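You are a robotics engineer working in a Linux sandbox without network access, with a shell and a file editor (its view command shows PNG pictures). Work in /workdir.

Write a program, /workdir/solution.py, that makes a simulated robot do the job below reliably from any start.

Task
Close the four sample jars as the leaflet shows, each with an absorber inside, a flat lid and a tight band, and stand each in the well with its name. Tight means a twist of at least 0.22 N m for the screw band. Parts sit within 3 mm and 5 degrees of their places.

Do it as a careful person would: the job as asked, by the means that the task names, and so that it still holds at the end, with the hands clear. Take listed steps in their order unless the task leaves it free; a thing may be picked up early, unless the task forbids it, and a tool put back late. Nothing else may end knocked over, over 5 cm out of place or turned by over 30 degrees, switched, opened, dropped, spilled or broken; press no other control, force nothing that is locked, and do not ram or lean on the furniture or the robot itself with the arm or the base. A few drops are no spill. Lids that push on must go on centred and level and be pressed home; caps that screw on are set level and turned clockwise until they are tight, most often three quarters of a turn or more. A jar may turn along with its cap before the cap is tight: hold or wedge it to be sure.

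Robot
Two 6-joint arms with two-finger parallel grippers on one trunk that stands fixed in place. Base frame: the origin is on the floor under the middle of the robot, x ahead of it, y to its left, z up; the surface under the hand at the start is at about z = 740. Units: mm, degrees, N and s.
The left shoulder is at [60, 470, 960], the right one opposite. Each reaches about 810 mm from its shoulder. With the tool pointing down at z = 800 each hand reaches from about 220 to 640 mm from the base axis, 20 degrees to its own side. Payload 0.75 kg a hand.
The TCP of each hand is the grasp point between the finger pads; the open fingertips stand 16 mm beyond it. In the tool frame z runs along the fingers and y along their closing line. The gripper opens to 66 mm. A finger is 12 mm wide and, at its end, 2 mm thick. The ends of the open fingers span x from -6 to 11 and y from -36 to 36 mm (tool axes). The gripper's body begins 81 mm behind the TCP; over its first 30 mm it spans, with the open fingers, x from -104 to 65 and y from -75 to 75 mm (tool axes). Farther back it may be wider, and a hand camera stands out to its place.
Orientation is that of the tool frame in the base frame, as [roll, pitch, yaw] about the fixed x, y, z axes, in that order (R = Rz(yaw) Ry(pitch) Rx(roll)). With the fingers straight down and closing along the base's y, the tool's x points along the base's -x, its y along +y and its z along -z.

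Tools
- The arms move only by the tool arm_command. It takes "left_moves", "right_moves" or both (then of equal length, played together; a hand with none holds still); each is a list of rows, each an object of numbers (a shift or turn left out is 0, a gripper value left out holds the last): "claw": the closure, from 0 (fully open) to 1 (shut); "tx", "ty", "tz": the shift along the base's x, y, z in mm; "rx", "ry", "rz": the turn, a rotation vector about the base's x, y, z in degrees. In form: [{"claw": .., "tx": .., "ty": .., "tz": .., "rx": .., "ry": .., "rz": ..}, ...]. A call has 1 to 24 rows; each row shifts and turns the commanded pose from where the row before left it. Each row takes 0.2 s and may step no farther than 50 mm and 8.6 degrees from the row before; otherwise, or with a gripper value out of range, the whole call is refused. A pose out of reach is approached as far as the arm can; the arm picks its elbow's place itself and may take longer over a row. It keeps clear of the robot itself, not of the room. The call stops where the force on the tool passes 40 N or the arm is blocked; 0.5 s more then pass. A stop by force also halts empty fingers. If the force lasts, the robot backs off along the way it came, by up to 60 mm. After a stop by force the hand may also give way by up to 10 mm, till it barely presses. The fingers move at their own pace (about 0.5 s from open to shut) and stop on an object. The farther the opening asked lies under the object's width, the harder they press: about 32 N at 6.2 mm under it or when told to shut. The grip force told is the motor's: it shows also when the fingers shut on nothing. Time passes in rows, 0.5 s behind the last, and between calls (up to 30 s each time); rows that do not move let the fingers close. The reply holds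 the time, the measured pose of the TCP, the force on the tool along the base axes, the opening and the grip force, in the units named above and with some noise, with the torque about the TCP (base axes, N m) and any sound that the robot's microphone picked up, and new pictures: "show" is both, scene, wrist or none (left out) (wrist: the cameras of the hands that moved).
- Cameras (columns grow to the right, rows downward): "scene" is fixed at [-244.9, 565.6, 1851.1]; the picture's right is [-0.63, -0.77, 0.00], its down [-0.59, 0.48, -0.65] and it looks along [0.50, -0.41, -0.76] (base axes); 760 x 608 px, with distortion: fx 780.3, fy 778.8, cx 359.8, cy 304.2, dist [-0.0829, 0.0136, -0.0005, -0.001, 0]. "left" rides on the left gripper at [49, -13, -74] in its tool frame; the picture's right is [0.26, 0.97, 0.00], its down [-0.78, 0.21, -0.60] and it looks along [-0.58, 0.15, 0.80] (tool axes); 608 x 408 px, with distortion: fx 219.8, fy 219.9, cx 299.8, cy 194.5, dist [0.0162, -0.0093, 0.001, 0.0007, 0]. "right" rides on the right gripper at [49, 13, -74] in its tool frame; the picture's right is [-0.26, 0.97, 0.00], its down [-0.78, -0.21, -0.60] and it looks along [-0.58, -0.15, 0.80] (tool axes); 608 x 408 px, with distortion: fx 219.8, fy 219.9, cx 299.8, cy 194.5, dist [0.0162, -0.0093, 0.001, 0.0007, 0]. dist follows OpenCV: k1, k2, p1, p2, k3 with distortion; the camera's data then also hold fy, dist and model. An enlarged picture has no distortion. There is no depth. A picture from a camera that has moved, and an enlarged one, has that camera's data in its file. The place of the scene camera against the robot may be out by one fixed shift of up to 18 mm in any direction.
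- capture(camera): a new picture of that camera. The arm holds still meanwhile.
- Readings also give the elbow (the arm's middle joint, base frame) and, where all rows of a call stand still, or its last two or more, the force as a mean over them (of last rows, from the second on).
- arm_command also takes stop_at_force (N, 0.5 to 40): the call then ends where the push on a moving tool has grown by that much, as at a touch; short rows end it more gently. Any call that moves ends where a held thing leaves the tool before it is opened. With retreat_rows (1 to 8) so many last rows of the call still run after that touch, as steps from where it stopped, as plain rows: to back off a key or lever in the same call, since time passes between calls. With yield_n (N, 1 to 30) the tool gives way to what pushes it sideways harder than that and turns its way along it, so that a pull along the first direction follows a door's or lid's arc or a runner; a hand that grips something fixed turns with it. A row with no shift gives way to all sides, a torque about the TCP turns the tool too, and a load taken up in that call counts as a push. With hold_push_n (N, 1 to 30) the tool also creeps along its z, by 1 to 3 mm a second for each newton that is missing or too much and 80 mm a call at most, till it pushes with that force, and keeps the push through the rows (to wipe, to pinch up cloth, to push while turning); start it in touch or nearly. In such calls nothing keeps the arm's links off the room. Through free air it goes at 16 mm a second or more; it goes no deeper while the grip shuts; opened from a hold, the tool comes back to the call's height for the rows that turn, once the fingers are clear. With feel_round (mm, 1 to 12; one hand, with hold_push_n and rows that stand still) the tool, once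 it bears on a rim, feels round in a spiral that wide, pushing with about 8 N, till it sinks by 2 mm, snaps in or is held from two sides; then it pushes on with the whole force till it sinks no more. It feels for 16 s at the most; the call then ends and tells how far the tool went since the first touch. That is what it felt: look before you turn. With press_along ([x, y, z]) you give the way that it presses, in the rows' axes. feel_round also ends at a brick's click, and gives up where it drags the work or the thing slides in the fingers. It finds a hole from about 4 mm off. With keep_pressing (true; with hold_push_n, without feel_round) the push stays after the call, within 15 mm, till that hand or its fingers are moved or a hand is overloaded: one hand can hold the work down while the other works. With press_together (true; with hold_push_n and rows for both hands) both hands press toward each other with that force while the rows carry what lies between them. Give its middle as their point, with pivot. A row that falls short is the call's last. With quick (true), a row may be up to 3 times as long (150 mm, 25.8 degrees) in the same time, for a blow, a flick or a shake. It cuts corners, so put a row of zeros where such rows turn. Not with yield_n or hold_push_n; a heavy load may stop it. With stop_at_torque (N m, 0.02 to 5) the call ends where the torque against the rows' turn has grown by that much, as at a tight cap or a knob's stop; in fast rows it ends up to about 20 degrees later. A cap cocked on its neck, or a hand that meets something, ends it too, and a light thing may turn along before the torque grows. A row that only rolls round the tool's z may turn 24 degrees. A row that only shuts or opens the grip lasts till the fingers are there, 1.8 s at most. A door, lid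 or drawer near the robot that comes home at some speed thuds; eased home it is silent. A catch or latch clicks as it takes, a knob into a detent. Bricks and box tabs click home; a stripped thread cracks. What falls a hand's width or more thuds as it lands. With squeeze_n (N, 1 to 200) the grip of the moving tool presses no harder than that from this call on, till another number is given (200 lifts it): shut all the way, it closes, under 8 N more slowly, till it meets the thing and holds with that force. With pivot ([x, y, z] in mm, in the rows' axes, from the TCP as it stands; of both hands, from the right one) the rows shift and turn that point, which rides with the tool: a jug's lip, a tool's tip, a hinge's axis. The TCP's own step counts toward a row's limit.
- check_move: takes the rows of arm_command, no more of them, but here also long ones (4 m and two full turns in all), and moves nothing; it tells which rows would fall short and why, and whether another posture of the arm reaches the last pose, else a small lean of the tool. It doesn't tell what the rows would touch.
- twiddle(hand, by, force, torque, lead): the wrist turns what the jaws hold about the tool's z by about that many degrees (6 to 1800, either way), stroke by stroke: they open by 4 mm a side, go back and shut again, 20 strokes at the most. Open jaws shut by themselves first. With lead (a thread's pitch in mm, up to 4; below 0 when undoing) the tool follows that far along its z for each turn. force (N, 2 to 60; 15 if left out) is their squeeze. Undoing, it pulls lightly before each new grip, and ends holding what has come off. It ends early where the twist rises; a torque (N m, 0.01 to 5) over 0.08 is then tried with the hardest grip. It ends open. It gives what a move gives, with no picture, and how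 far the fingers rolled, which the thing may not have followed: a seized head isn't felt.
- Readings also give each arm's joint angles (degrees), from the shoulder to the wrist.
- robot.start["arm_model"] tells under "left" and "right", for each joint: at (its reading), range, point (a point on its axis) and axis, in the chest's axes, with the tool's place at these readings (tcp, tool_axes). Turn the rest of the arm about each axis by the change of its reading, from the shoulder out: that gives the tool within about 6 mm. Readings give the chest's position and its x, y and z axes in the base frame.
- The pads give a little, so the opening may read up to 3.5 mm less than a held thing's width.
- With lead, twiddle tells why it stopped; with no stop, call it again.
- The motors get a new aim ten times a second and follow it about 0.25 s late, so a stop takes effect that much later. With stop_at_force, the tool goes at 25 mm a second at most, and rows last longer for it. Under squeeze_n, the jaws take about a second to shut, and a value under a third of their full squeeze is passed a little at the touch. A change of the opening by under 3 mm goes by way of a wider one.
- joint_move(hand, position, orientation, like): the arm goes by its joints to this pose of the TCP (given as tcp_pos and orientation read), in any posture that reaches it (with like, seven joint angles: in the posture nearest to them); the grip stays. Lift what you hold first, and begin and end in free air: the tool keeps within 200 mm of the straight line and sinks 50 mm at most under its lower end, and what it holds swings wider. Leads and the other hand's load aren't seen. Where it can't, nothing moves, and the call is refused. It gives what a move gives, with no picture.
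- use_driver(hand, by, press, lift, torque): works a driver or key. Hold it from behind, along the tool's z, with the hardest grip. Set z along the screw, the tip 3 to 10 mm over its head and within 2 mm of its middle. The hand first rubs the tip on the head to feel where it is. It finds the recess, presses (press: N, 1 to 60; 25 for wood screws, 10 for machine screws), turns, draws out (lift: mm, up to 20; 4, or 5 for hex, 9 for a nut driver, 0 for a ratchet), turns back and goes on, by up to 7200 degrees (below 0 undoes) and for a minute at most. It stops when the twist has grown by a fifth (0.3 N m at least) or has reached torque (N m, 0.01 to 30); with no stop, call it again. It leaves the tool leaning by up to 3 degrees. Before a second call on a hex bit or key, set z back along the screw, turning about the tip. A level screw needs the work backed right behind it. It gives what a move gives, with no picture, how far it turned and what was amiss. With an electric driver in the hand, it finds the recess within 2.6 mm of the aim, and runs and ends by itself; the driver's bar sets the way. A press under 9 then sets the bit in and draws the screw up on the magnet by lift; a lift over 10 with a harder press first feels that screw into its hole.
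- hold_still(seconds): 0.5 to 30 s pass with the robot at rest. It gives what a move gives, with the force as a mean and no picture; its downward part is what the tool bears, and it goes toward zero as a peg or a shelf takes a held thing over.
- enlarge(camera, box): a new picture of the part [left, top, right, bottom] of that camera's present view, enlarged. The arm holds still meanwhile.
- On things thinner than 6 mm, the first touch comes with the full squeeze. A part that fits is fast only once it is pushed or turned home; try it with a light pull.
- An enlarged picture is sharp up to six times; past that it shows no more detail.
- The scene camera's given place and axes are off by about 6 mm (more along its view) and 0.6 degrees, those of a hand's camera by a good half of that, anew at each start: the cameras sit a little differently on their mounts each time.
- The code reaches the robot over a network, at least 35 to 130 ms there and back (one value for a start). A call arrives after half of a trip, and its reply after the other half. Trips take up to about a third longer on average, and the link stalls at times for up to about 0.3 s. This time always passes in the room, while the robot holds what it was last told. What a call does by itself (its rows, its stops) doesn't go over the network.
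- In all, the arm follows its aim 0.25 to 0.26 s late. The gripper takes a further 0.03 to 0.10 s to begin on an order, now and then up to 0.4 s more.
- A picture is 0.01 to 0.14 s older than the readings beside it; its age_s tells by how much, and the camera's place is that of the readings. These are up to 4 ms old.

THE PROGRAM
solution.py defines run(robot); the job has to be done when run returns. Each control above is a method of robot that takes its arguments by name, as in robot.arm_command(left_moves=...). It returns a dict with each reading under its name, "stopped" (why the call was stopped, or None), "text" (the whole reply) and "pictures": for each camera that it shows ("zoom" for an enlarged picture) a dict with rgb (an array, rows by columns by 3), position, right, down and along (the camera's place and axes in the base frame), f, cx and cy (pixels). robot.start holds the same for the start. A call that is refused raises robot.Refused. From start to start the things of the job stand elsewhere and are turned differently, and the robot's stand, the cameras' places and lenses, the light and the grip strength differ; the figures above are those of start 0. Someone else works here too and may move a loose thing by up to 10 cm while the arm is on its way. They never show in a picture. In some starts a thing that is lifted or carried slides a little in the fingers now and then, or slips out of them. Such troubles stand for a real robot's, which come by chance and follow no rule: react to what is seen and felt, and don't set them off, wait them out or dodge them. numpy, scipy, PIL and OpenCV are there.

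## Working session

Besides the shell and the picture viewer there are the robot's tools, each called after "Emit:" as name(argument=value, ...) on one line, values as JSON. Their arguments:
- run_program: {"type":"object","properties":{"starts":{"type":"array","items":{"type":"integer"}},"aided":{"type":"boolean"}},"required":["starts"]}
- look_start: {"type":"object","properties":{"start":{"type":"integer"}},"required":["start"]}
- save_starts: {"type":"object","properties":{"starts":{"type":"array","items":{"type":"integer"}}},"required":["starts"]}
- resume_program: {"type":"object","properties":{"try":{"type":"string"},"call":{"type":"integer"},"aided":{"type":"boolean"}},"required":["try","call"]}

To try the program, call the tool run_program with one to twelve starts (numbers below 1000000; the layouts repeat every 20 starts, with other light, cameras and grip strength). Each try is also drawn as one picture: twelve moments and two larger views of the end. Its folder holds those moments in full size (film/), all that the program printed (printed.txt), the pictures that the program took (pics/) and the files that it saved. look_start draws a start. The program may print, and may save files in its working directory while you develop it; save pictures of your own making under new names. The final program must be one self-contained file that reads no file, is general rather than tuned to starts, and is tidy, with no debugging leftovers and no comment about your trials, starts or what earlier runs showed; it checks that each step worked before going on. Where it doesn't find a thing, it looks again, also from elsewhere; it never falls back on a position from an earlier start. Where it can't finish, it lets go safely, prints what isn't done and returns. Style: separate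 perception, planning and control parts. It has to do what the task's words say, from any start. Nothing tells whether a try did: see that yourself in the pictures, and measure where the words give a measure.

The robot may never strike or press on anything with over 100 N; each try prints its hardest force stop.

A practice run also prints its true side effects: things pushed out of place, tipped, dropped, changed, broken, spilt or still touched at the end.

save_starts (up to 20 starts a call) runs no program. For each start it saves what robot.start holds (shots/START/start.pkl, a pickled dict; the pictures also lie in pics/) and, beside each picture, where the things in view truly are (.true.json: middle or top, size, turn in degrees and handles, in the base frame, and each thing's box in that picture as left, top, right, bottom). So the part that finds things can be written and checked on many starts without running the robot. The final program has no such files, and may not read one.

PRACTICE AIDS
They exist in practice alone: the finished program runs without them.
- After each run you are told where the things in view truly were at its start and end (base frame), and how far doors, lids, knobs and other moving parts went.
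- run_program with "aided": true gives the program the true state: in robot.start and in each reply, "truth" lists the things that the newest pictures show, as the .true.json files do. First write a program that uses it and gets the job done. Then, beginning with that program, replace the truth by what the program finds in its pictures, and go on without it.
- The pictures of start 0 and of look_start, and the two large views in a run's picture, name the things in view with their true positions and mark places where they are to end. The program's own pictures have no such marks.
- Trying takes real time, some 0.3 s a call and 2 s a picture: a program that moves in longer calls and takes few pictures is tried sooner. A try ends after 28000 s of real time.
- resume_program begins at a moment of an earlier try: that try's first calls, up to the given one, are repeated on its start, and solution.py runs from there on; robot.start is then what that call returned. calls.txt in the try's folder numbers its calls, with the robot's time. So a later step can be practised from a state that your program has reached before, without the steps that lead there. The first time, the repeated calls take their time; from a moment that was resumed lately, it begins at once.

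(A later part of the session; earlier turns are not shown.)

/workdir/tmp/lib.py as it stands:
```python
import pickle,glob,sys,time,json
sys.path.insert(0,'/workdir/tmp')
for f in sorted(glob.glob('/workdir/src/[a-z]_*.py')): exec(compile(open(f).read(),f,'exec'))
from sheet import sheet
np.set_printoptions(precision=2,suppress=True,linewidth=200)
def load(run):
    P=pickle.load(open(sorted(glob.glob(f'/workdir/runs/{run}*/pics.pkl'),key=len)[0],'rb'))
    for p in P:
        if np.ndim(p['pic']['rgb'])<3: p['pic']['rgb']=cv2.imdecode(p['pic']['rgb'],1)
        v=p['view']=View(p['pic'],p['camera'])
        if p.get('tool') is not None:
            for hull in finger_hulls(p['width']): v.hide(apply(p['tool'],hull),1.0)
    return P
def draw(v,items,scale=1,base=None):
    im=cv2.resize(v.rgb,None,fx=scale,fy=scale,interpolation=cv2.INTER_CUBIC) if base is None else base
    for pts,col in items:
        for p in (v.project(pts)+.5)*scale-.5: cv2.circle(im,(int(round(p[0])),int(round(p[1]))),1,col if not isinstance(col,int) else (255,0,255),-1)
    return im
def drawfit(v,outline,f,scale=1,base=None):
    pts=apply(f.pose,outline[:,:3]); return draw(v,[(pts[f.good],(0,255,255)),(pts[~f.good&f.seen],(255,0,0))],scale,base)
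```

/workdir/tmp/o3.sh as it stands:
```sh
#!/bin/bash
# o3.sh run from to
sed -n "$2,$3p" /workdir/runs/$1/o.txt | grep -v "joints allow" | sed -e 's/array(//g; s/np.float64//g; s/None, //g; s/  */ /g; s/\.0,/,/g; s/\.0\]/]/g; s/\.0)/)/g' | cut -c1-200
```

```bash
cd /workdir; tmp/o3.sh 040_start122 697 728; echo; tmp/o3.sh 040_start123 814 881
```

```text
===== tighten ['pumpkin'] call 809 real 1023 cpu 79
pic 188 t=1289 call=811 tighten/cover/topmost/examine/look_in
pic 189 t=1289 call=812 tighten/cover/topmost/examine/glance
 holder ([373.2, 71.3, 766.1]), 92.8, 165, (0.91)) TRUE ([370, 70, 753], 92, 0)
 seated ('band', [411.8, 27.9, 815.3]), 'tilt', 0.2, 'q', 1) TRUE ([408, 26, 809], -93, 0)
 grip 66.0 -> 66.1 at [406.62 40.79 894.62] lean 15 F [ 0.9 -1.6 4.7] q [52. 34. 74. -2. 58. -4.]
pic 190 t=1297 call=816 tighten
 refit ('band', [410.9, 27.3, 815.6]), 'tilt', 0.4, 'q', 0.97) moved [-0.9 -0.5 0.3] TRUE ([408, 26, 809], -93, 0)
 slid to [ 0.4 -1.3 -0.2] ['tighten', 'approach']
 trim [0.12 0.23 0.68] F [0.3 0.7 2.9]
 grip 0.0 -> 57.3 at [410.93 27.09 822.6 ] lean 1 F [0.5 0.5 3.3] q [ 52. 52. 52. -1. 75. 131.]
 screw (280, 8, 11, 0.15) False q5 -149.0 [412.2 26.1 812.8] F [-14. 18. 12.] M 0.03 w 57.1 (806, -7) (779, 76)
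 grip 66.0 -> 65.9 at [411.94 25.97 803.68] lean 2 F [ 2.9 -3.8 4.6] q [ 52. 53. 55. -1. 70. -149.]
pic 191 t=1335 call=832 tighten
 refit ('band', [411.9, 25.8, 812.4]), 'tilt', 0.3, 'q', 0.98) moved [ 1.1 -1.5 -3.2] TRUE ([409, 25, 806], -7, 0)
 slid to [-0.4 -4.3 -5.4] ['tighten', 'approach']
 trim [-0.49 -1.28 9.06] F [ 3.6 -6.9 14.7]
 grip 0.0 -> 0.0 at [410.43 26.31 824.88] lean 1 F [-11.1 9.5 7.7] q [ 52. 52. 53. -1. 75. 131.]
!! Setback: the fingers missed the band.
 grip 66.0 -> 36.0 at [413.03 27.14 825.29] lean 1 F [-2. 0.1 10.2] q [ 52. 52. 53. -1. 74. 131.]
pic 192 t=1372 call=848 tighten/cover/topmost/examine/look_in
pic 193 t=1372 call=849 tighten/cover/topmost/examine/glance
 holder None TRUE ([371, 69, 753], 92, 0)
pic 194 t=1378 call=851 tighten/cover/topmost/examine/look_at_holder
 holder None TRUE ([371, 69, 753], 92, 0)
pic 195 t=1381 call=853 tighten/cover/topmost/examine/look_at_holder
 holder None TRUE ([371, 69, 753], 92, 0)
pic 196 t=1386 call=855 tighten/cover/topmost/examine/look_at_holder
 holder None TRUE ([371, 69, 753], 92, 0)
!! Setback: the holder is not where it was.
 text 856 heard: thud
 grip 66.0 -> 66.0 at [ 367.34 97.54 1021.36] lean 0 F [ 5.8 -7.6 -1.8] q [ 51. 26. 61. -1. 93. -45.]

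===== tighten ['beet'] call 966 real 1250 cpu 93
pic 204 t=1704 call=968 tighten/cover/topmost/examine/look_in
pic 205 t=1704 call=969 tighten/cover/topmost/examine/glance
 holder ([371.3, 79.8, 765.4]), -11.8, 166, (0.82)) TRUE ([369, 81, 753], -12, 0)
 seated ('band', [408.8, 36. , 816.1]), 'tilt', 0.4, 'q', 0.97) TRUE ([406, 37, 809], 11, 0)
 grip 66.0 -> 65.9 at [406.47 49.87 884.44] lean 15 F [ 0.6 -1.9 5.1] q [51. 33. 78. -1. 56. -1.]
pic 206 t=1712 call=973 tighten
 refit ('band', [408.7, 35.6, 815.8]), 'tilt', 0.2, 'q', 0.94) moved [-0. -0.4 -0.3] TRUE ([406, 37, 809], 11, 0)
 slid to [-0.4 0.7 1.5] ['tighten', 'approach']
 trim [-0.88 0.48 -2.31] F [-5. 6.3 1.4]
 grip 0.0 -> 57.6 at [408.26 35.52 819.82] lean 1 F [-4.6 6.2 0.5] q [ 51. 50. 58. -0. 72. 134.]
 screw (280, 8, 11, 0.15) False q5 -145.0 [409.8 33.9 813.7] F [-5. 5. 15.] M 0.08 w 56.8 (806, 86) (779, -39)
 grip 66.0 -> 66.0 at [409.58 34.13 813.84] lean 2 F [ 0.1 -1.1 -0.4] q [ 51. 50. 58. -0. 71. -145.]
pic 207 t=1762 call=995 tighten
 refit ('band', [410. , 34.9, 812.9]), 'tilt', 0.4, 'q', 0.96) moved [ 1.3 -0.8 -2.9] TRUE ([408, 36, 806], 85, 0)
 slid to [ 4.3 -6.2 -6.5] ['tighten', 'approach']
 trim [-0.75 0.18 9.34] F [-20.1 11.6 16.2]
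 grip 0.0 -> 8.7 at [429.65 45.8 829.38] lean 2 F [ 8.9 -8.8 14.3] q [ 49. 49. 57. -0. 73. 135.]
!! Setback: the fingers missed the band.
 grip 66.0 -> 64.9 at [435.58 51.71 828.05] lean 2 F [ 8.1 -3.5 14.1] q [ 48. 50. 56. -1. 73. 135.]
pic 208 t=1801 call=1011 tighten/cover/topmost/examine/look_in
pic 209 t=1801 call=1012 tighten/cover/topmost/examine/glance
 holder ([371.2, 80.5, 764.9]), -12.7, 131, (0.74)) TRUE ([370, 81, 753], -12, 0)
 seated ('band', [409.2, 35.9, 813.2]), 'tilt', 0.4, 'q', 0.98) TRUE ([406, 37, 806], 102, 0)
 grip 66.0 -> 66.1 at [411.29 45.79 885.48] lean 15 F [ 13.5 -16.2 -2.5] q [50. 33. 76. -0. 56. -1.]
pic 210 t=1809 call=1016 tighten
 refit ('band', [409.2, 35.4, 813.1]), 'tilt', 0.3, 'q', 0.96) moved [-0. -0.4 -0.1] TRUE ([406, 37, 806], 102, 0)
 slid to [ 4.9 -5.8 -6.7] ['tighten', 'approach']
 trim [-0.18 0.2 9.27] F [-5. -4.3 17.9]
 grip 0.0 -> 11.4 at [429.34 48.4 828.36] lean 2 F [ 7.1 -4.8 13.6] q [ 49. 49. 58. -1. 72. 135.]
!! Setback: the fingers missed the band.
 grip 66.0 -> 64.5 at [433.65 53.21 830.64] lean 2 F [-5.1 13.8 13.3] q [ 48. 49. 58. -1. 72. 135.]
pic 211 t=1846 call=1032 tighten/cover/topmost/examine/look_in
pic 212 t=1846 call=1033 tighten/cover/topmost/examine/glance
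 holder ([371. , 80.5, 765.2]), -12.5, 138, (0.75)) TRUE ([370, 81, 753], -12, 0)
 seated ('band', [409.7, 36.2, 813.1]), 'tilt', 0.3, 'q', 0.98) TRUE ([407, 37, 806], 123, 0)
 grip 66.0 -> 65.4 at [410.39 47.39 886.38] lean 15 F [ 12.8 -16.1 -0.7] q [50. 33. 77. -0. 56. -2.]
pic 213 t=1854 call=1037 tighten
 refit ('band', [409.5, 35.8, 813.1]), 'tilt', 0.3, 'q', 0.94) moved [-0.3 -0.4 -0.1] TRUE ([407, 37, 806], 123, 0)
 slid to [ 4.3 -5. -6.7] ['tighten', 'approach']
 trim [-0.16 -0.13 10.11] F [-8.3 -2.2 16.8]
 grip 0.0 -> 5.4 at [431.58 46.22 831.54] lean 4 F [ 4.4 -2.7 10.3] q [ 49. 48. 59. -0. 70. 136.]
!! Setback: the fingers missed the band.
 grip 66.0 -> 64.9 at [433.89 52.42 829.89] lean 3 F [ 6. 0.1 12.6] q [ 48. 48. 59. -1. 71. 135.]
pic 214 t=1891 call=1053 tighten/cover/topmost/examine/look_in
pic 215 t=1891 call=1054 tighten/cover/topmost/examine/glance
 holder ([370.7, 80.6, 766.2]), -12.3, 166, (0.85)) TRUE ([369, 82, 753], -12, 0)
 seated ('band', [410. , 36.2, 813.6]), 'tilt', 0.3, 'q', 0.97) TRUE ([407, 37, 807], 144, 0)
 grip 66.0 -> 66.2 at [405.77 46.48 887.87] lean 15 F [ 10.9 -13.9 -2.7] q [51. 33. 77. -0. 56. -1.]
pic 216 t=1899 call=1058 tighten
 refit ('band', [410.3, 35.8, 813.1]), 'tilt', 0.3, 'q', 0.95) moved [ 0.3 -0.4 -0.5] TRUE ([407, 37, 807], 144, 0)
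 slid to [ 2. -1.3 -2.1] ['tighten', 'approach']
 trim [-0.09 -0.21 -0.49] F [-11.5 12.6 -1.3]
 grip 0.0 -> 57.3 at [410.06 35.53 820.61] lean 1 F [-15.4 17.4 0. ] q [ 51. 50. 56. -0. 73. 134.]
 text 1067 stopped in row 18 (left hand): the torque grew by the amount asked; the commanded pose is now the measured one
 screw (280, 8, 11, 0.15) True q5 -1.0 [410.2 33.5 816.6] F [-4. 5. 1.] M -0.1 w 57.3 (806, 7) (779, -30)
 grip 66.0 -> 65.9 at [410.17 33.53 816.72] lean 1 F [-4.1 4.9 0. ] q [51. 51. 56. -0. 73. -0.]
pic 217 t=1934 call=1074 tighten
 refit ('band', [410. , 33.9, 811.9]), 'tilt', 0.4, 'q', 0.98) moved [-0.3 -2. -1.1] TRUE ([407, 35, 805], 8, 0)
 slid to [0.8 0.1 2.3] ['tighten', 'approach']
 trim [-0.04 -0.04 -0.37] F [ 2.7 -4.2 -0.8]
 grip 0.0 -> 56.9 at [409.94 33.92 818.08] lean 0 F [ 0.5 -1.4 0.4] q [ 51. 51. 55. -0. 75. 134.]
 text 1080 stopped in row 4 (left hand): the torque grew by the amount asked; the commanded pose is now the measured one
 screw (72, 4, 18, 0.27) True q5 126.0 [410.4 33.4 817.7] F [-4. 2. 1.] M -0.12 w 56.9 (805, 0) (779, -36)
 grip 66.0 -> 65.9 at [410.26 33.42 817.71] lean 1 F [-2.3 2. -0.4] q [ 51. 51. 55. -0. 74. 126.]
pic 218 t=1953 call=1087 tighten
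 refit ('band', [410.5, 34.1, 811.8]), 'tilt', 0.3, 'q', 0.97) moved [ 0.5 0.2 -0.1] TRUE ([408, 35, 805], 0, 0)
===== tighten ['spinach'] call 1087 real 1518 cpu 94
```

```bash
cd /workdir; tmp/o3.sh 040_start134 822 930 | grep -v "  trim"
```

```text
===== tighten ['pumpkin'] call 1084 real 1377 cpu 80
pic 206 t=1823 call=1087 tighten/cover/topmost/examine/look_in
pic 207 t=1823 call=1088 tighten/cover/topmost/examine/glance
 holder ([370.9, 74.6, 762.6]), -95.1, 232, (0.65)) TRUE ([376, 78, 753], -97, 0)
 seated ('band', [341.4, 125.9, 816. ]), 'tilt', 0.2, 'q', 0.98) TRUE ([345, 128, 809], -118, 0)
 grip 66.0 -> 66.1 at [336.01 135.55 886.97] lean 15 F [ 9.1 -10.8 -3.2] q [ 51. 13. 109. -2. 42. -3.]
pic 208 t=1827 call=1092 tighten/cover/_n/nudge
 refit ('band', [341.1, 126.2, 816.2]), 'tilt', 0.3, 'q', 0.97) moved [-0.3 0.2 0.2] TRUE ([345, 128, 809], -118, 0)
 slid to [-0. -0.3 0.4] ['straddle', 'approach']
 trim [0.05 0.06 1.07] F [-0.9 2.1 0.3]
 trim [0.05 0.06 0. ] F [-0.9 2.1 0.3]
 trim [-0.17 0.18 -2.51] F [-5. 5.6 3.1]
 trim [ 0.15 0.81 -1.08] F [-4.5 5.5 0.8]
 trim [-0.45 0.11 0. ] F [-1.6 1.1 3.8]
 trim [ 0.08 -0.48 0. ] F [-1.2 1.6 4.7]
 trim [-0.01 -0.38 0. ] F [-1.8 1.7 4.6]
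 trim [-0.18 0.34 -2.69] F [-4.9 6.9 3.3]
 sink True [ 0.35 -0.64 -1.54]
 trim [ 0.28 -0.15 0.19] F [-9.1 11.1 0.4]
 trim [0.28 0.15 0.47] F [-5.4 8. 1.9]
 grip 60.5 -> 60.7 at [340.32 123.04 822.12] lean 1 F [-5.5 8.4 2.2] q [52. 29. 96. -3. 54. 12.]
 grip 66.0 -> 66.0 at [340.13 122.73 822.23] lean 0 F [-8. 13.2 0.7] q [52. 29. 96. -3. 54. 11.]
 NUDGE True ('band', [341.4, 125.9, 816. ]), 'tilt', 0.2, 'q', 0.98) off [1.4 1.7 3.4] TRUE (([345, 128, 809], -118, 0), ([345, 128, 779], 89, 0)) -> ([345, 127, 809], -119, 0) ([345, 127, 779], 88, 0
pic 209 t=1866 call=1116 tighten/cover/topmost/examine/look_in
pic 210 t=1866 call=1117 tighten/cover/topmost/examine/glance
 holder ([372. , 75.7, 761.8]), -96.6, 226, (0.64)) TRUE ([376, 78, 753], -97, 0)
 seated ('band', [341.2, 125.1, 816.1]), 'tilt', 0.2, 'q', 0.99) TRUE ([345, 127, 809], -119, 0)
 grip 66.0 -> 66.0 at [335.36 134.54 884.97] lean 15 F [ 8.5 -12. -2.4] q [ 51. 14. 109. -2. 42. -3.]
pic 211 t=1871 call=1121 tighten/cover/_n/nudge
 refit ('band', [341.2, 125.1, 816.1]), 'tilt', 0.2, 'q', 0.99) moved [-0.1 0. -0. ] TRUE ([345, 127, 809], -119, 0)
 slid to [ 0.7 0.1 -0.2] ['straddle', 'approach']
 trim [-0.01 -0.67 1.32] F [ 3.8 -4.4 1.1]
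 trim [-0.01 -0.67 0. ] F [ 3.8 -4.4 1.1]
 trim [-0.48 -0.23 -0.19] F [-0.9 -1.3 3.7]
 trim [-0.47 -0.03 0. ] F [-0.8 -0.3 4.9]
 trim [-0.46 -0.02 0. ] F [-1.1 0.1 5.6]
 trim [-0.24 0.19 0. ] F [-0.1 0.4 5.2]
 trim [ 0.19 -0.2 0. ] F [ 0.8 -1. 4.5]
 trim [ 0.21 -0.38 0. ] F [-0.5 -1.4 6.3]
 sink True [ 0.41 -0.18 0.32]
 trim [ 0.41 -0.18 0.32] F [-0.2 -1. 5.4]
 trim [ 0.35 -0.3 -2.22] F [-1.3 0.6 4.5]
 grip 60.5 -> 64.8 at [343.87 126.75 818.45] lean 0 F [-3.5 2.8 4.4] q [51. 29. 96. -2. 53. -3.]
 grip 66.0 -> 65.9 at [343.67 126.54 818.36] lean 0 F [-4.8 4.4 2.8] q [51. 29. 96. -2. 53. -3.]
 NUDGE True ('band', [341.2, 125.1, 816.1]), 'tilt', 0.2, 'q', 0.99) off [-1.2 -1. 4.3] TRUE (([345, 127, 809], -119, 0), ([345, 127, 779], 88, 0)) -> ([347, 128, 809], -119, 0) ([347, 128, 779], 89, 
pic 212 t=1903 call=1142 tighten/cover/topmost/examine/look_in
pic 213 t=1903 call=1143 tighten/cover/topmost/examine/glance
 holder ([373. , 75.6, 761.1]), -97.3, 255, (0.72)) TRUE ([376, 78, 753], -97, 0)
 seated ('band', [343.1, 126.2, 816.1]), 'tilt', 0.2, 'q', 0.98) TRUE ([347, 128, 809], -119, 0)
 grip 66.0 -> 65.9 at [339.02 135.93 884.28] lean 15 F [ 8.6 -11.2 -2.9] q [ 51. 14. 108. -2. 42. -3.]
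pic 214 t=1908 call=1147 tighten/cover/_n/nudge
 refit ('band', [342.9, 126.2, 816.4]), 'tilt', 0.1, 'q', 0.94) moved [-0.2 0.1 0.3] TRUE ([347, 128, 809], -119, 0)
 slid to [-0.8 -0.1 -0.9] ['straddle', 'approach']
 trim [-0.16 0.6 0.75] F [ 5.5 -7. 0.6]
 trim [-0.16 0.6 0. ] F [ 5.5 -7. 0.6]
 trim [-0.5 -0.07 -1.05] F [-6.8 7.9 1.2]
 trim [-0.18 -0.25 -0.43] F [ 1.8 -2.4 4.8]
 trim [ 0.24 -0.64 0. ] F [-1.8 2.1 4.5]
 trim [-0.15 -0.04 -1.98] F [-2.5 2.6 2.5]
 trim [ 0.16 -0.24 0. ] F [ 0.1 -1.8 4.4]
 trim [ 0.08 -0.33 0. ] F [-1. 1. 4.7]
 sink True [ 0.4 -0.22 0.32]
 trim [ 0.4 -0.22 0.32] F [-0.5 0.9 5. ]
 trim [ 0.16 0.42 -0.08] F [ 1.1 -1.9 4.9]
 grip 60.5 -> 65.0 at [344.98 126.82 819.76] lean 1 F [ 1.5 -3.3 3.6] q [ 51. 29. 96. -2. 53. -33.]
 grip 66.0 -> 66.0 at [345.38 127.15 819.24] lean 1 F [-1.7 2.1 3.6] q [ 51. 29. 96. -2. 53. -33.]
 NUDGE True ('band', [343.1, 126.2, 816.1]), 'tilt', 0.2, 'q', 0.98) off [-0.9 -0.2 4.9] TRUE (([347, 128, 809], -119, 0), ([347, 128, 779], 89, 0)) -> ([347, 128, 809], -118, 0) ([347, 128, 779], 89,
pic 215 t=1945 call=1170 tighten/cover/topmost/examine/look_in
pic 216 t=1945 call=1171 tighten/cover/topmost/examine/glance
 holder ([373. , 75.5, 761.1]), -97.2, 259, (0.74)) TRUE ([376, 78, 753], -97, 0)
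 seated ('band', [343.2, 125.8, 815.9]), 'tilt', 0.2, 'q', 0.96) TRUE ([347, 128, 809], -118, 0)
pic 217 t=1948 call=1174 tighten/cover/lay_anew/lay_on/pick
 refit ('band', [342.9, 126. , 816.1]), 'tilt', 0.3, 'q', 0.98) moved [-0.3 0.2 0.2] TRUE ([347, 128, 809], -118, 0)
 slid to [ 0.1 -0. -0.2] ['straddle', 'approach']
 trim [ 0.59 0.49 -1.68] F [0.1 0.3 0.1]
 trim [0.58 0.49 0. ] F [0.1 0.3 0.1]
 trim [ 0.19 -0.7 -1.19] F [-2.9 2.8 4. ]
 trim [-0.35 0.39 -0.27] F [-5.4 7.2 1.1]
 trim [-0.45 0.39 0. ] F [-3.6 4.2 3.5]
 sink True [-0.87 1.09 -1.72]
 trim [ 0.42 0.76 -0.49] F [-7.9 10.8 -1.1]
 grip 0.0 -> 57.7 at [345.68 123.2 823.75] lean 2 F [-6.8 8.8 0.9] q [51. 31. 92. -2. 58. 3.]
pic 218 t=1987 call=1197 tighten/cover/lay_anew/lay_on/examine/look_in
pic 219 t=1987 call=1198 tighten/cover/lay_anew/lay_on/examine/glance
 holder None TRUE ([376, 78, 753], -97, 0)
pic 220 t=1990 call=1200 tighten/cover/lay_anew/lay_on/examine/look_at_holder
 holder None TRUE ([376, 78, 753], -97, 0)
pic 221 t=1993 call=1202 tighten/cover/lay_anew/lay_on/examine/look_at_holder
 holder None TRUE ([376, 78, 753], -97, 0)
pic 222 t=2000 call=1204 tighten/cover/lay_anew/lay_on/examine/look_at_holder
 holder ([371.1, 75.7, 762.9]), -97.5, 178, (0.7)) TRUE ([376, 78, 753], -97, 0)
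pic 223 t=2009 call=1206 tighten/cover/lay_anew/lay_on/examine/look_in
pic 224 t=2009 call=1207 tighten/cover/lay_anew/lay_on/examine/glance
 holder None TRUE ([376, 78, 753], -97, 0)
pic 225 t=2014 call=1209 tighten/cover/lay_anew/lay_on/examine/look_in
pic 226 t=2014 call=1210 tighten/cover/lay_anew/lay_on/examine/glance
 holder None TRUE ([376, 78, 753], -97, 0)
!! Setback: the pumpkin jar is not ready for its band.
pic 227 t=2024 call=1214 recover/put_aside/bring_over/check_hold
 refit None moved None TRUE ([429, 259, 814], -109, 0)
 refit None moved None TRUE ([429, 259, 814], -109, 0)
 held ('band', [427.8, 255.6, 805.4]), 'tilt', 2.2, 'q', 0.98) in tool [3.63 0. 7.84] w 55.4
 slid to [-10.3 0.2 -24. ] ['put_aside', 'approach']
 text 1217 stopped in row 18 (left hand): the force on the tool passed its limit at 43 N (the readings are from after the stop); the commanded pose is now the measured one
!! Setback: the left arm stopped: stopped in row 18 (left hand): the force on the tool passed its limit at 43 N (the readings are from after the stop); the commanded pose is now the measured one.
 grip 66.0 -> 66.0 at [434.71 252.66 806.07] lean 2 F [ 3.7 -1.8 1.8] q [ 31. 28. 101. -3. 47. -2.]
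pic 228 t=2040 call=1223 recover
 refit None moved None TRUE ([432, 258, 814], -108, 0)
 refit None moved None TRUE ([432, 258, 814], -108, 0)
```

```bash
cd /workdir/tmp; cat v.py; cat h.py; python v.py 040_start131 3 600 193 194 195 197 199 201
```

```text
from lib import *
run=sys.argv[1]; idx=[int(a) for a in sys.argv[4:]]
P=load(run)
sheet([P[i]['view'].rgb for i in idx],int(sys.argv[2]),int(sys.argv[3]),labels=[f"{i} {P[i]['tag'][-32:]}" for i in idx])
from lib import *
import re,os
class Fake:
    Refused=Exception
def scout_of(run):
    P=load(run); n=int(run.split('start')[1]); c=[f for f in (f'/workdir/shots/{n}/start.pkl',f'/workdir/shots/{n%20}/start.pkl') if os.path.exists(f)]
    r=Fake(); r.start=pickle.load(open(c[0],'rb')); s=Scout(r)
    t=open(f'/workdir/runs/{run}/o.txt').read(); m=re.search(r'^cal (.*)$',t,re.M)[1]
    E=[np.array(x.replace(',',' ').split(),float) for x in re.findall(r'\[([-\d., e]+)\]',m)]
    for h,e in zip(HANDS,E): s.bodies[h].set(e)
    V=[p['view'] for p in P if p['tag'].endswith('survey')][:9]
    cal=[p for p in P if p['tag'].endswith('calibrate')][-1]
    f=find_holder(V[0],E[2],40) or find_holder(V[1],E[2],40); s.holder=s.home=pose(np.r_[f.position[:2],766],rot_z(azimuth(f.pose[:3,0])))
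    for v in V: s.table.add(v)
    s.table.read(s.holder)
    for v in V: s.take_in(v)
    return s,P,E
def show(t): return (t.kind,t.name,t.position.round(1).tolist(),'tilt',round(t.tilt,1),'toward',round(azimuth(t.axis)),'q',round(float(t.quality),2))
```

```bash
cd /workdir; cat src/b_things.py
```

```text
# A jar's origin is the middle of its filling's top; a lid's or band's the middle of its top face;
# a sachet's lies behind the middle of its stripe, with x out of the printed face. z is up through the thing.
# For each kind: its radius, and how far it reaches below and above its origin.
EXTENT = {"jar": (28.0, 34.3, 23.7), "lid": (26.2, 4.6, 0.0), "band": (29.5, 14.0, 0.0), "sachet": (15.0, 22.0, 6.0)}
STRIPE_Z = 768.0
SEATED = {"jar": 18.3, "lid": 43.2, "band": 50.0}  # heights over a well's mouth; the band's before it is turned
# The heights at which things stand on the table or a board; their height and tilt on a board's edge.
STANDING = {"jar": (774.3, 789.3), "band": (753.7, 768.7), "lid": (768.3, 759.6, 744.6), "sachet": (STRIPE_Z,)}
LEANING = {"jar": (782.0, 25.0), "band": (763.0, 21.0)}
# Ways to come to rest beside the seat: so far aside, so much higher, and so tilted (the side it lies toward up).
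ASKEW = {"jar": [(4, 0, 0), (4, 3, 7), (8, 7, 12)],
         "lid": [(2, 0, 0), (5, 2, 7.3), (2, 1.8, 4.4), (9, 2, 8)],
         "band": [(2, 0, 0), (2, -3.5, 0), (-1.5, 3, 8), (-4, 3, 9), (2, 7, 0), (-6, 3, 17), (-10, 0, 29), (-17.5, -3, 44)]}
JAR_PROFILE = [(25.2, 23.7), (28.0, 8.7), (28.0, -12.0), (28.0, -33.3)]  # radius and height
SUNK_PROFILE = [(25.2, 23.7), (28.0, 8.7), (28.0, -2.0), (28.0, -12.0), (28.0, -18.0)]  # down to a well's mouth
LID_PROFILE = [(26.15, 0.0), (26.15, -1.6)]
BAND_PROFILE = [(28.7, 0.0), (29.5, -13.7)]
FILLING_RADIUS, MOUTH_RADIUS, BAND_HOLE = 24.7, 22.0, 21.55
RIMS = {"jar": (), "lid": (26.15,), "band": (BAND_HOLE, 28.7)}  # the plainly seen circles on top of each
FILLING_TINT = {"tomato": (0.82, 0.35), "spinach": (-0.34, 0.63), "pumpkin": (0.36, 0.9), "beet": (0.72, -0.46)}
LID_EDGE_STEP = unit([-0.2, -0.5, -0.85])  # from a lid's face to its brown edge
BAND_TINT, WOOD_TINT, WHITE_TINT = (0.12, 0.37), (0.22, 0.35), (0.02, 0.05)


class Thing:
    """A jar, lid, band or sachet where it was seen. Only jars have a name."""

    def __init__(self, kind, T, name=None, quality=0.0):
        self.kind, self.pose, self.name, self.quality = kind, T, name, quality
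        self.position, self.axis = T[:3, 3], T[:3, 2]
        self.radius, self.below, self.above = EXTENT[kind]
        self.tilt = angle_between(self.axis, UP)
        self.top = self.position[2] + self.above + self.radius * np.sin(np.radians(self.tilt))

    def at(self, T):
        return Thing(self.kind, T, self.name, self.quality)

    def apart(self, point):
        return norm(self.position[:2] - point[:2])

    def hull(self):
        """Points round its foot and its top."""
        return apply(self.pose, [[x * self.radius, y * self.radius, z] for z in (-self.below, self.above)
                                 for x, y in circle_outline((0, 0, 0), 1.0, ANY, 12)[:, :2]])


def hide_thing(view, thing):
    """Mark what a thing covers in a picture as hidden; a band may be seen through."""
    if thing.kind != "band":
        return view.hide(thing.hull(), 1.5)
    section = np.array([[BAND_HOLE, 0, 0], [BAND_HOLE, 0, -3], [29.5, 0, 0], [29.5, 0, -14], [27, 0, -14]])
    for turn in range(0, 360, 12):
        view.hide(apply(thing.pose, np.vstack([section @ rot_z(turn + more).T for more in (0, 12)])), 0.8)


def ray_radius(outline, eye, z):
    """How far from the axis the lines of sight to an outline's points pass the height z."""
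    points = outline[:, :3]
    return np.linalg.norm((points + (eye - points) * (z - points[:, 2:]) / (eye[2] - points[:, 2:]))[:, :2], axis=1)


def silhouette(profile, eye):
    """The parts of a stack of circles that form its outer contour as seen from eye."""
    parts = []
    for radius, z in profile:
        circle = circle_outline((0, 0, z), radius, ANY, 90)
        parts.append(circle[np.all([ray_radius(circle, eye, h) > r + 0.15 for r, h in profile if h != z], 0)])
    return parts


def thing_outline(thing, view, sunk=False):
    """The edges that a round thing shows. sunk: it is a jar that stands in a well."""
    eye = apply(inv(thing.pose), view.camera[:3, 3])
    if thing.kind == "lid":
        side = silhouette(LID_PROFILE, eye)[1]
        face = circle_outline((0, 0, 0), LID_PROFILE[0][0], ANY, 90)
        face[face[:, 6:8] @ unit(eye[:2]) > 0.5, 9:] = LID_EDGE_STEP
        return np.vstack([face, side[::2]])
    if thing.kind == "band":
        return np.vstack([circle_outline((0, 0, 0), r, ANY, 90) for r in (BAND_HOLE, BAND_PROFILE[0][0])]
                         + silhouette(BAND_PROFILE, eye)[1:])
    red, blue = np.subtract(FILLING_TINT[thing.name], (0.12, 0.2)) * [1, -1]
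    filling = circle_outline((0, 0, 0), FILLING_RADIUS, unit((red + blue) / 3 - np.array([red, 0, blue])), 120)
    clear = (ray_radius(filling, eye, 23.7) < MOUTH_RADIUS) & (ray_radius(filling, eye, 13.0) < MOUTH_RADIUS + 0.5)
    return np.vstack((silhouette(SUNK_PROFILE, eye)[:-1] if sunk else silhouette(JAR_PROFILE, eye)) + [filling[clear]])


def fit_thing(view, guess, reach, shift, tilt, sunk=False):
    """A round thing moved from guess onto the picture; it may be shift mm and tilt degrees off."""
    thing, spread = guess, np.r_[np.broadcast_to(shift, 3), tilt, tilt, 0.01]
    for reach in (reach, max(1.0, reach / 3)):
        fit = fit_outline(view, thing_outline(thing, view, sunk), thing.pose, reach, spread, guess.pose)
        thing = thing.at(fit.pose)
    thing.quality = fit.count / max(fit.seen.sum(), 0.6 * len(fit.seen))
    return thing


def guess_at(view, spot, z, axis, depth):
    """A thing at height z, with this axis, that would be spotted where spot is: depth mm under its origin."""
    eye = view.camera[:3, 3]
    point = eye + (spot.position - eye) * (z - depth * axis[2] - eye[2]) / (spot.position[2] - eye[2])
    if spot.kind == "jar" and depth == 0:  # the neck hides the near side of the filling's top
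        sight = unit(eye - point)
        point = point + 9.0 * (sight / max(sight @ axis, 0.6) - axis)
    return spot.at(pose(point + depth * axis, rot_between(UP, axis)))


def fit_lying(view, spot, heights, depth=0.0):
    """Fit a spotted thing: level at one of these heights, or else leaning on a board's edge."""
    best = best_of(fit_thing(view, guess_at(view, spot, z, UP, depth), 3.0, (8, 8, 2), 0.3) for z in heights)
    if best.quality > 0.85 or spot.kind not in LEANING:
        return best
    z, tilt = LEANING[spot.kind]
    guesses = [guess_at(view, spot, z, rot(rot_z(turn) @ [tilt, 0, 0])[:, 2], depth) for turn in range(0, 360, 30)]
    leaning = best_of(fit_thing(view, guess, 3.5, (8, 8, 4), 5.0) for guess in guesses)
    if leaning.quality < 0.85:
        leaning = refit(view, leaning, (8, 8, 4), 5.0) or leaning
    return leaning if leaning.tilt > 12 and leaning.quality > best.quality + 0.03 else best


def best_of(things):
    return max(things, key=lambda thing: thing.quality, default=None)


def like(colours, tint, within):
    """Where log colours have about this tint and are not black."""
    return (np.linalg.norm(chroma(colours) - tint, axis=-1) < within) & (colours.max(-1) > np.log(45))


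def is_white(colours):
    return (colours[..., 0] - colours[..., 2] < 0.3) & like(colours, WHITE_TINT, 0.3) & (colours.min(-1) > np.log(80))


def is_brass(colours):
    """Where log colours are those of a band, in plain light or in glare."""
    glare = (colours[..., 1] > np.log(255)) & (chroma(colours)[..., 1] > 0.085)
    return glare | like(colours, BAND_TINT, 0.21)


def is_lid_white(colours):
    return like(colours, WHITE_TINT, 0.2)


def ring_kernel(inner, outer, cell):
    steps = np.arange(-int(outer / cell) - 1, int(outer / cell) + 2) * cell
    spots = steps[None] + 1j * steps[:, None]
    ring = (np.abs(spots) >= inner) & (np.abs(spots) <= outer)
    return (ring / ring.sum()).astype(np.float32), np.angle(spots)


def disc(radius, cell):
    return (ring_kernel(0, radius, cell)[0] > 0).astype(np.uint8)


def share(mask, inner, outer, cell):
    """For each cell of a map, the share of a ring round it that lies in mask."""
    return cv2.filter2D(mask.astype(np.float32), -1, ring_kernel(inner, outer, cell)[0], borderType=cv2.BORDER_CONSTANT)


def edge_field(colours, seen, faint):
    """The edges of a picture as complex numbers of size up to 1, whose angle is twice that of the gradient."""
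    channels = np.dstack([colours.mean(2), 2 * chroma(colours)])
    field = ((cv2.Sobel(channels, -1, 1, 0) + 1j * cv2.Sobel(channels, -1, 0, 1)) ** 2).sum(2)
    field *= cv2.erode(seen.astype(np.uint8), np.ones((3, 3))) / (np.abs(field) + faint ** 2)
    return field.real.astype(np.float32), field.imag.astype(np.float32)


def roundness(colours, seen, radius, cell):
    """For each cell of a map, how much of a circle round it runs along an edge."""
    ring, angle = ring_kernel(radius - 1.2, radius + 1.2, cell)
    return sum(cv2.filter2D(part, -1, ring * wave(2 * angle), borderType=cv2.BORDER_CONSTANT)
               for part, wave in zip(edge_field(colours, seen, 0.15 * cell), (np.cos, np.sin)))


def peaks(score, points, least, most):
    """The points of a map where score peaks above least, best first."""
    found, score = [], score.copy()
    while len(found) < most and score.max() > least:
        found.append(points.reshape(-1, 3)[score.argmax()])
        score[np.linalg.norm(points - found[-1], axis=2) < 30] = 0
    return found


def map_around(view, centre, radius):
    """A level map for things within radius of centre: cell, points, colours, seen, and where to look."""
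    cell = 1.5 if radius > 100 else 1.0
    points, colours, seen = view.ground(centre, radius + 32, cell)
    return cell, points, colours, seen, np.linalg.norm(points - centre, axis=2) < radius


def spot_jars(view, centre, radius, gaps=6.2):
    """Rough places of the jars near centre, from the colour of their fillings. gaps: mm of glass edges to bridge."""
    cell, points, colours, seen, near = map_around(view, centre, radius + 10)
    found = []
    for name, tint in FILLING_TINT.items():
        mask = cv2.morphologyEx((like(colours, tint, 0.27) & seen).astype(np.uint8), cv2.MORPH_CLOSE, disc(gaps / 2, cell))
        mask = cv2.morphologyEx(mask, cv2.MORPH_OPEN, disc(9, cell))
        score = share(mask, 0, 25, cell) * near * mask
        if score.max() > 0.3:
            patches = cv2.connectedComponents(mask)[1]
            found.append(Thing("jar", pose(points[patches == patches.flat[score.argmax()]].mean(0)), name, score.max()))
    return found


def find_jars(view, centre, radius, heights=STANDING["jar"]):
    found = []
    for gaps, depth in ((0.0, 0.0), (6.2, 13.0), (6.2, 6.0)):  # by the filling's top, else by all of it
        sure = {jar.name for jar in found if jar.quality > 0.85}
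        found += [fit_lying(view, spot, heights, depth) for spot in spot_jars(view, centre, radius, gaps) if spot.name not in sure]
    found = [best_of(jar for jar in found if jar.name == name) for name in WELLS]
    return [jar for jar in found if jar and jar.quality > 0.68]


def tinted(view, thing, radius, test):
    """Whether the top of a thing, at this radius, mostly passes a test of its colour."""
    pixels = view.project(apply(thing.pose, circle_outline((0, 0, 0), radius, ANY, 24)[:, :3]))
    pixels = pixels[view.shows(pixels)]
    return len(pixels) > 0 and test(view.sample(view.log, pixels[None])).mean() > 0.6


def looks_right(view, thing):
    """Whether a fitted round thing has the colour of its kind."""
    if thing.kind == "jar":
        return filling_map(view, thing, 23.0)[0].sum() > 150 / 0.5 ** 2
    return tinted(view, thing, *{"lid": (22.5, is_lid_white), "band": (25.2, is_brass)}[thing.kind])


def find_lids(view, centre, radius, heights=STANDING["lid"]):
    cell, points, colours, seen, near = map_around(view, centre, radius)
    score = roundness(colours, seen, 26.0, cell) * share(is_lid_white(colours), 0, 20, cell) * near
    found = [fit_lying(view, Thing("lid", pose(point)), heights) for point in peaks(score, points, 0.25, 6)]
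    return [lid for lid in found if lid.quality > 0.7 and looks_right(view, lid)]


def find_bands(view, centre, radius, heights=STANDING["band"]):
    found = []
    for z in (centre[2], *heights) if radius < 100 else centre[2:]:  # from close by, the height changes a ring's size
        cell, points, colours, seen, near = map_around(view, np.r_[centre[:2], z], radius)
        score = roundness(colours, seen, 21.6, cell) + roundness(colours, seen, 28.75, cell)
        score *= share(is_brass(colours), 23, 27, cell) * near / 2
        for point in peaks(score, points, 0.16, 6):
            if all(band.apart(point) > 20 or band.quality < 0.85 for band in found):
                found.append(fit_lying(view, Thing("band", pose(point)), heights))
    found = [band for band in found if band.quality > 0.62 and looks_right(view, band)]
    return [band for band in found if band is best_of(other for other in found if other.apart(band.position) < 20)]


def blobs(mask, points):
    """Each patch of a map's mask as its middle, its long direction, its length and its width."""
    count, labels, stats, _ = cv2.connectedComponentsWithStats(mask.astype(np.uint8))
    for label in range(1, count):
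        if stats[label, cv2.CC_STAT_AREA] >= 10:
            patch = points[labels == label]
            spread, axes = np.linalg.eigh(np.cov(patch[:, :2].T))
            yield patch.mean(0), np.r_[axes[:, 1], 0], *np.sqrt(12 * np.abs(spread[::-1]))


def sachet_at(middle, along, behind=0.0):
    """An upright sachet, so many mm behind a line; its printed face is to the robot."""
    facing = cross(UP, along) * np.sign(along[1])
    return Thing("sachet", pose(middle - behind * facing, rot_z(azimuth(facing))), quality=0.8)


def spot_sachets(view, centre, radius):
    """Rough places of the sachets near centre, from the dark marks that they make on their board."""
    cell, points, colours, seen, near = map_around(view, centre, radius)
    light = colours.mean(2)
    dark = cv2.morphologyEx(light, cv2.MORPH_BLACKHAT, np.ones((int(15 / cell),) * 2)) > 0.3
    dark &= (share(is_white(colours) & seen, 20, 26, cell) > 0.6) & seen & near
    return [sachet_at(middle, along) for middle, along, length, width in blobs(dark, points)
            if 20 < length < 42 and width < 18]


def find_sachets(view, centre, radius, heights=STANDING["sachet"]):
    """Upright sachets near centre, by the red stripe on their white face."""
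    points, colours, seen = view.ground(np.r_[centre[:2], heights[0]], radius + 14, 0.4)
    red = cv2.morphologyEx(((chroma(colours)[..., 0] > 0.4) & seen).astype(np.uint8), cv2.MORPH_OPEN, np.ones((2, 2)))
    return [sachet_at(middle, along, 3.0) for middle, along, length, width in blobs(red, points)
            if 18 < length < 27 and width < 7]


FINDERS = {"jar": find_jars, "sachet": find_sachets, "lid": find_lids, "band": find_bands}


def find_near(view, kind, point, radius, name=None, heights=None):
    """The thing of this kind and name that is nearest to point, within radius, or None."""
    heights = heights or STANDING[kind]
    found = FINDERS[kind](view, np.r_[point[:2], np.mean(heights[:2])], radius, heights)
    found = [thing for thing in found if thing.name == name and thing.apart(point) < radius]
    return min(found, key=lambda thing: thing.apart(point), default=None)


def refit(view, thing, shift, tilt):
    """A thing fitted anew where it is expected, or None if it is not there."""
    if thing.kind == "sachet":
        return find_near(view, "sachet", thing.position, 10.0)
    seen = fit_thing(view, thing, 1.5, shift, tilt)
    if seen.quality < 0.85:
        guesses = [thing.at(shifted(thing.pose, rot_z(turn) @ [3.0, 0, 0])) for turn in range(0, 360, 60)]
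        seen = best_of([seen] + [fit_thing(view, guess, 2.5, shift, tilt) for guess in guesses])
    return seen if seen.quality > 0.6 else None


def find_held(view, tool, held):
    """A held round thing in the tool frame, or None. It may have slid, or swung about the closing line."""
    seen = refit(view, held.at(tool @ held.pose), 3.0, 3.0)
    if seen is None or seen.quality < 0.8:
        pads = pose([PAD_X, 0, 12])
        guesses = [held.at(shifted(tool @ pads @ pose(R=rot([0, swing, 0])) @ inv(pads) @ held.pose, -slide * UP))
                   for slide in range(0, 21 if held.kind == "jar" else 9, 4) for swing in (-24, -12, 0, 12, 24)]
        moved = refit(view, best_of(fit_thing(view, guess, 3.0, 3.0, 5.0) for guess in guesses), 3.0, 5.0)
        seen = moved if seen is None or (moved and moved.quality > seen.quality + 0.06) else seen
    return seen and seen.at(inv(tool) @ seen.pose)


def find_seated(view, kind, mouth, name):
    """The jar in a well, or the lid or band on that jar, even if it lies askew; None if there is none."""
    sunk = kind == "jar"
    level = Thing(kind, pose(mouth + SEATED[kind] * UP), name if sunk else None)
    good, least, lowest = {"jar": (0.7, 0.5, -3.0), "lid": (0.96, 0.8, -3.0), "band": (0.93, 0.62, -7.0)}[kind]

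    def fits(aside, up, tilt):
        shift = (3, 3, 0.05 if sunk and not tilt else 2 + bool(aside))
        guesses = [pose(level.position + rot_z(turn) @ [aside, 0, up], rot(rot_z(turn) @ [0, -tilt, 0]))
                   for turn in range(0, 360, 30 if tilt else 60 if aside else 360)]
        return [fit_thing(view, level.at(T), 2.5, shift, 0.3 * (not sunk) + 0.05 + tilt / 6, sunk) for T in guesses]

    best = best_of(fits(0, 0, 0) + (fits(1.5, 0, 0) if sunk else []))
    for aside, up, tilt in ASKEW[kind]:
        if best.quality < good:
            other = best_of(fits(aside, up, tilt))
            best = other if other.quality > best.quality + (0 if not tilt else 0.12 if sunk else 0.03) else best
    found = best.quality > least and best.position[2] - level.position[2] > lowest and looks_right(view, best)
    return best if found else None


def loaded_outline(view, holder, tops):
    """What shows of the holder's outline with these things topping its wells, and their own rims."""
    eye, clear, rims = apply(inv(holder), view.camera[:3, 3]), np.ones(len(HOLDER_OUTLINE), bool), []
    for top in tops:
        centre = apply(inv(holder), top.position) + top.above * UP
        foot = centre * [1, 1, 0]
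        for z in np.linspace(0, centre[2], 5):
            clear &= ray_radius(HOLDER_OUTLINE[:, :3] - foot, eye - foot, z) > 31.5
        rims += [circle_outline(centre, radius, ANY, 30) for radius in RIMS[top.kind]]
    return np.vstack([HOLDER_OUTLINE[clear]] + rims)


def likely_poses(view, outline, T, radius):
    """The few poses within radius of T, and turned a little, in which an outline best runs along edges."""
    field = cv2.GaussianBlur(np.dstack(edge_field(view.log, view.free, 0.3)), (0, 0), 1.8 * view.scale(T[:3, 3]))
    steps = np.arange(-int(radius / 3), int(radius / 3) + 1) * 3.0
    shifts, found = np.array([(x, y, 0) for x in steps for y in steps if norm((x, y)) <= radius]), []
    for turn in range(-24, 25, 3):
        turned = T @ pose(R=rot_z(turn))
        points = apply(turned, outline[::2, :3]) + shifts[:, None]
        pixels = view.project(points)
        along = view.project(points + outline[::2, 3:6] @ turned[:3, :3].T) - pixels
        edges = view.sample(field, pixels) @ [1, 1j] * np.exp(-2j * np.angle(along @ [1, 1j]))
        score = -(edges.real * view.shows(pixels)).sum(1)
        found.append((score.max(), shifted(turned, shifts[score.argmax()])))
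    return [guess for _, guess in sorted(found, key=lambda f: -f[0])[:4]]


def refit_loaded(view, holder, tops, radius):
    """The holder's top (a Fit) within radius of where it stood with these things topping its wells, or None."""
    def fit_from(guess, reach):
        outline = loaded_outline(view, guess, [top.at(guess @ inv(holder) @ top.pose) for top in tops])
        return fit_outline(view, outline, guess, reach, [8, 8, 2, 0.4, 0.4, 4])

    fit = max((fit_from(holder, reach) for reach in (3.0, 7.0)), key=lambda fit: fit.count)
    if fit.support > 0.72 and fit.count > 60:
        return fit
    guesses = likely_poses(view, loaded_outline(view, holder, tops), holder, radius)
    fit = max([fit] + [fit_from(guess, 3.0) for guess in guesses], key=lambda fit: fit.count)
    return fit if fit.count > 60 and fit.support > max(0.55, 0.8 - fit.count / 1000) else None


def filling_map(view, jar, radius):
    """Where the middle of a jar's filling shows its own colour, and where another, in cells of 0.5 mm."""
    points, colours, seen = view.ground(jar.position + 4 * UP, radius, 0.5)
    middle = seen & (np.linalg.norm(points[..., :2] - jar.position[:2], axis=2) < radius)
    own = like(colours, FILLING_TINT[jar.name], 0.33)
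    return middle & own, middle & ~own


def covered_filling(view, jar):
    """The area of a jar's filling, in mm2, that something hides."""
    return filling_map(view, jar, 19.0)[1].sum() * 0.5 ** 2
```

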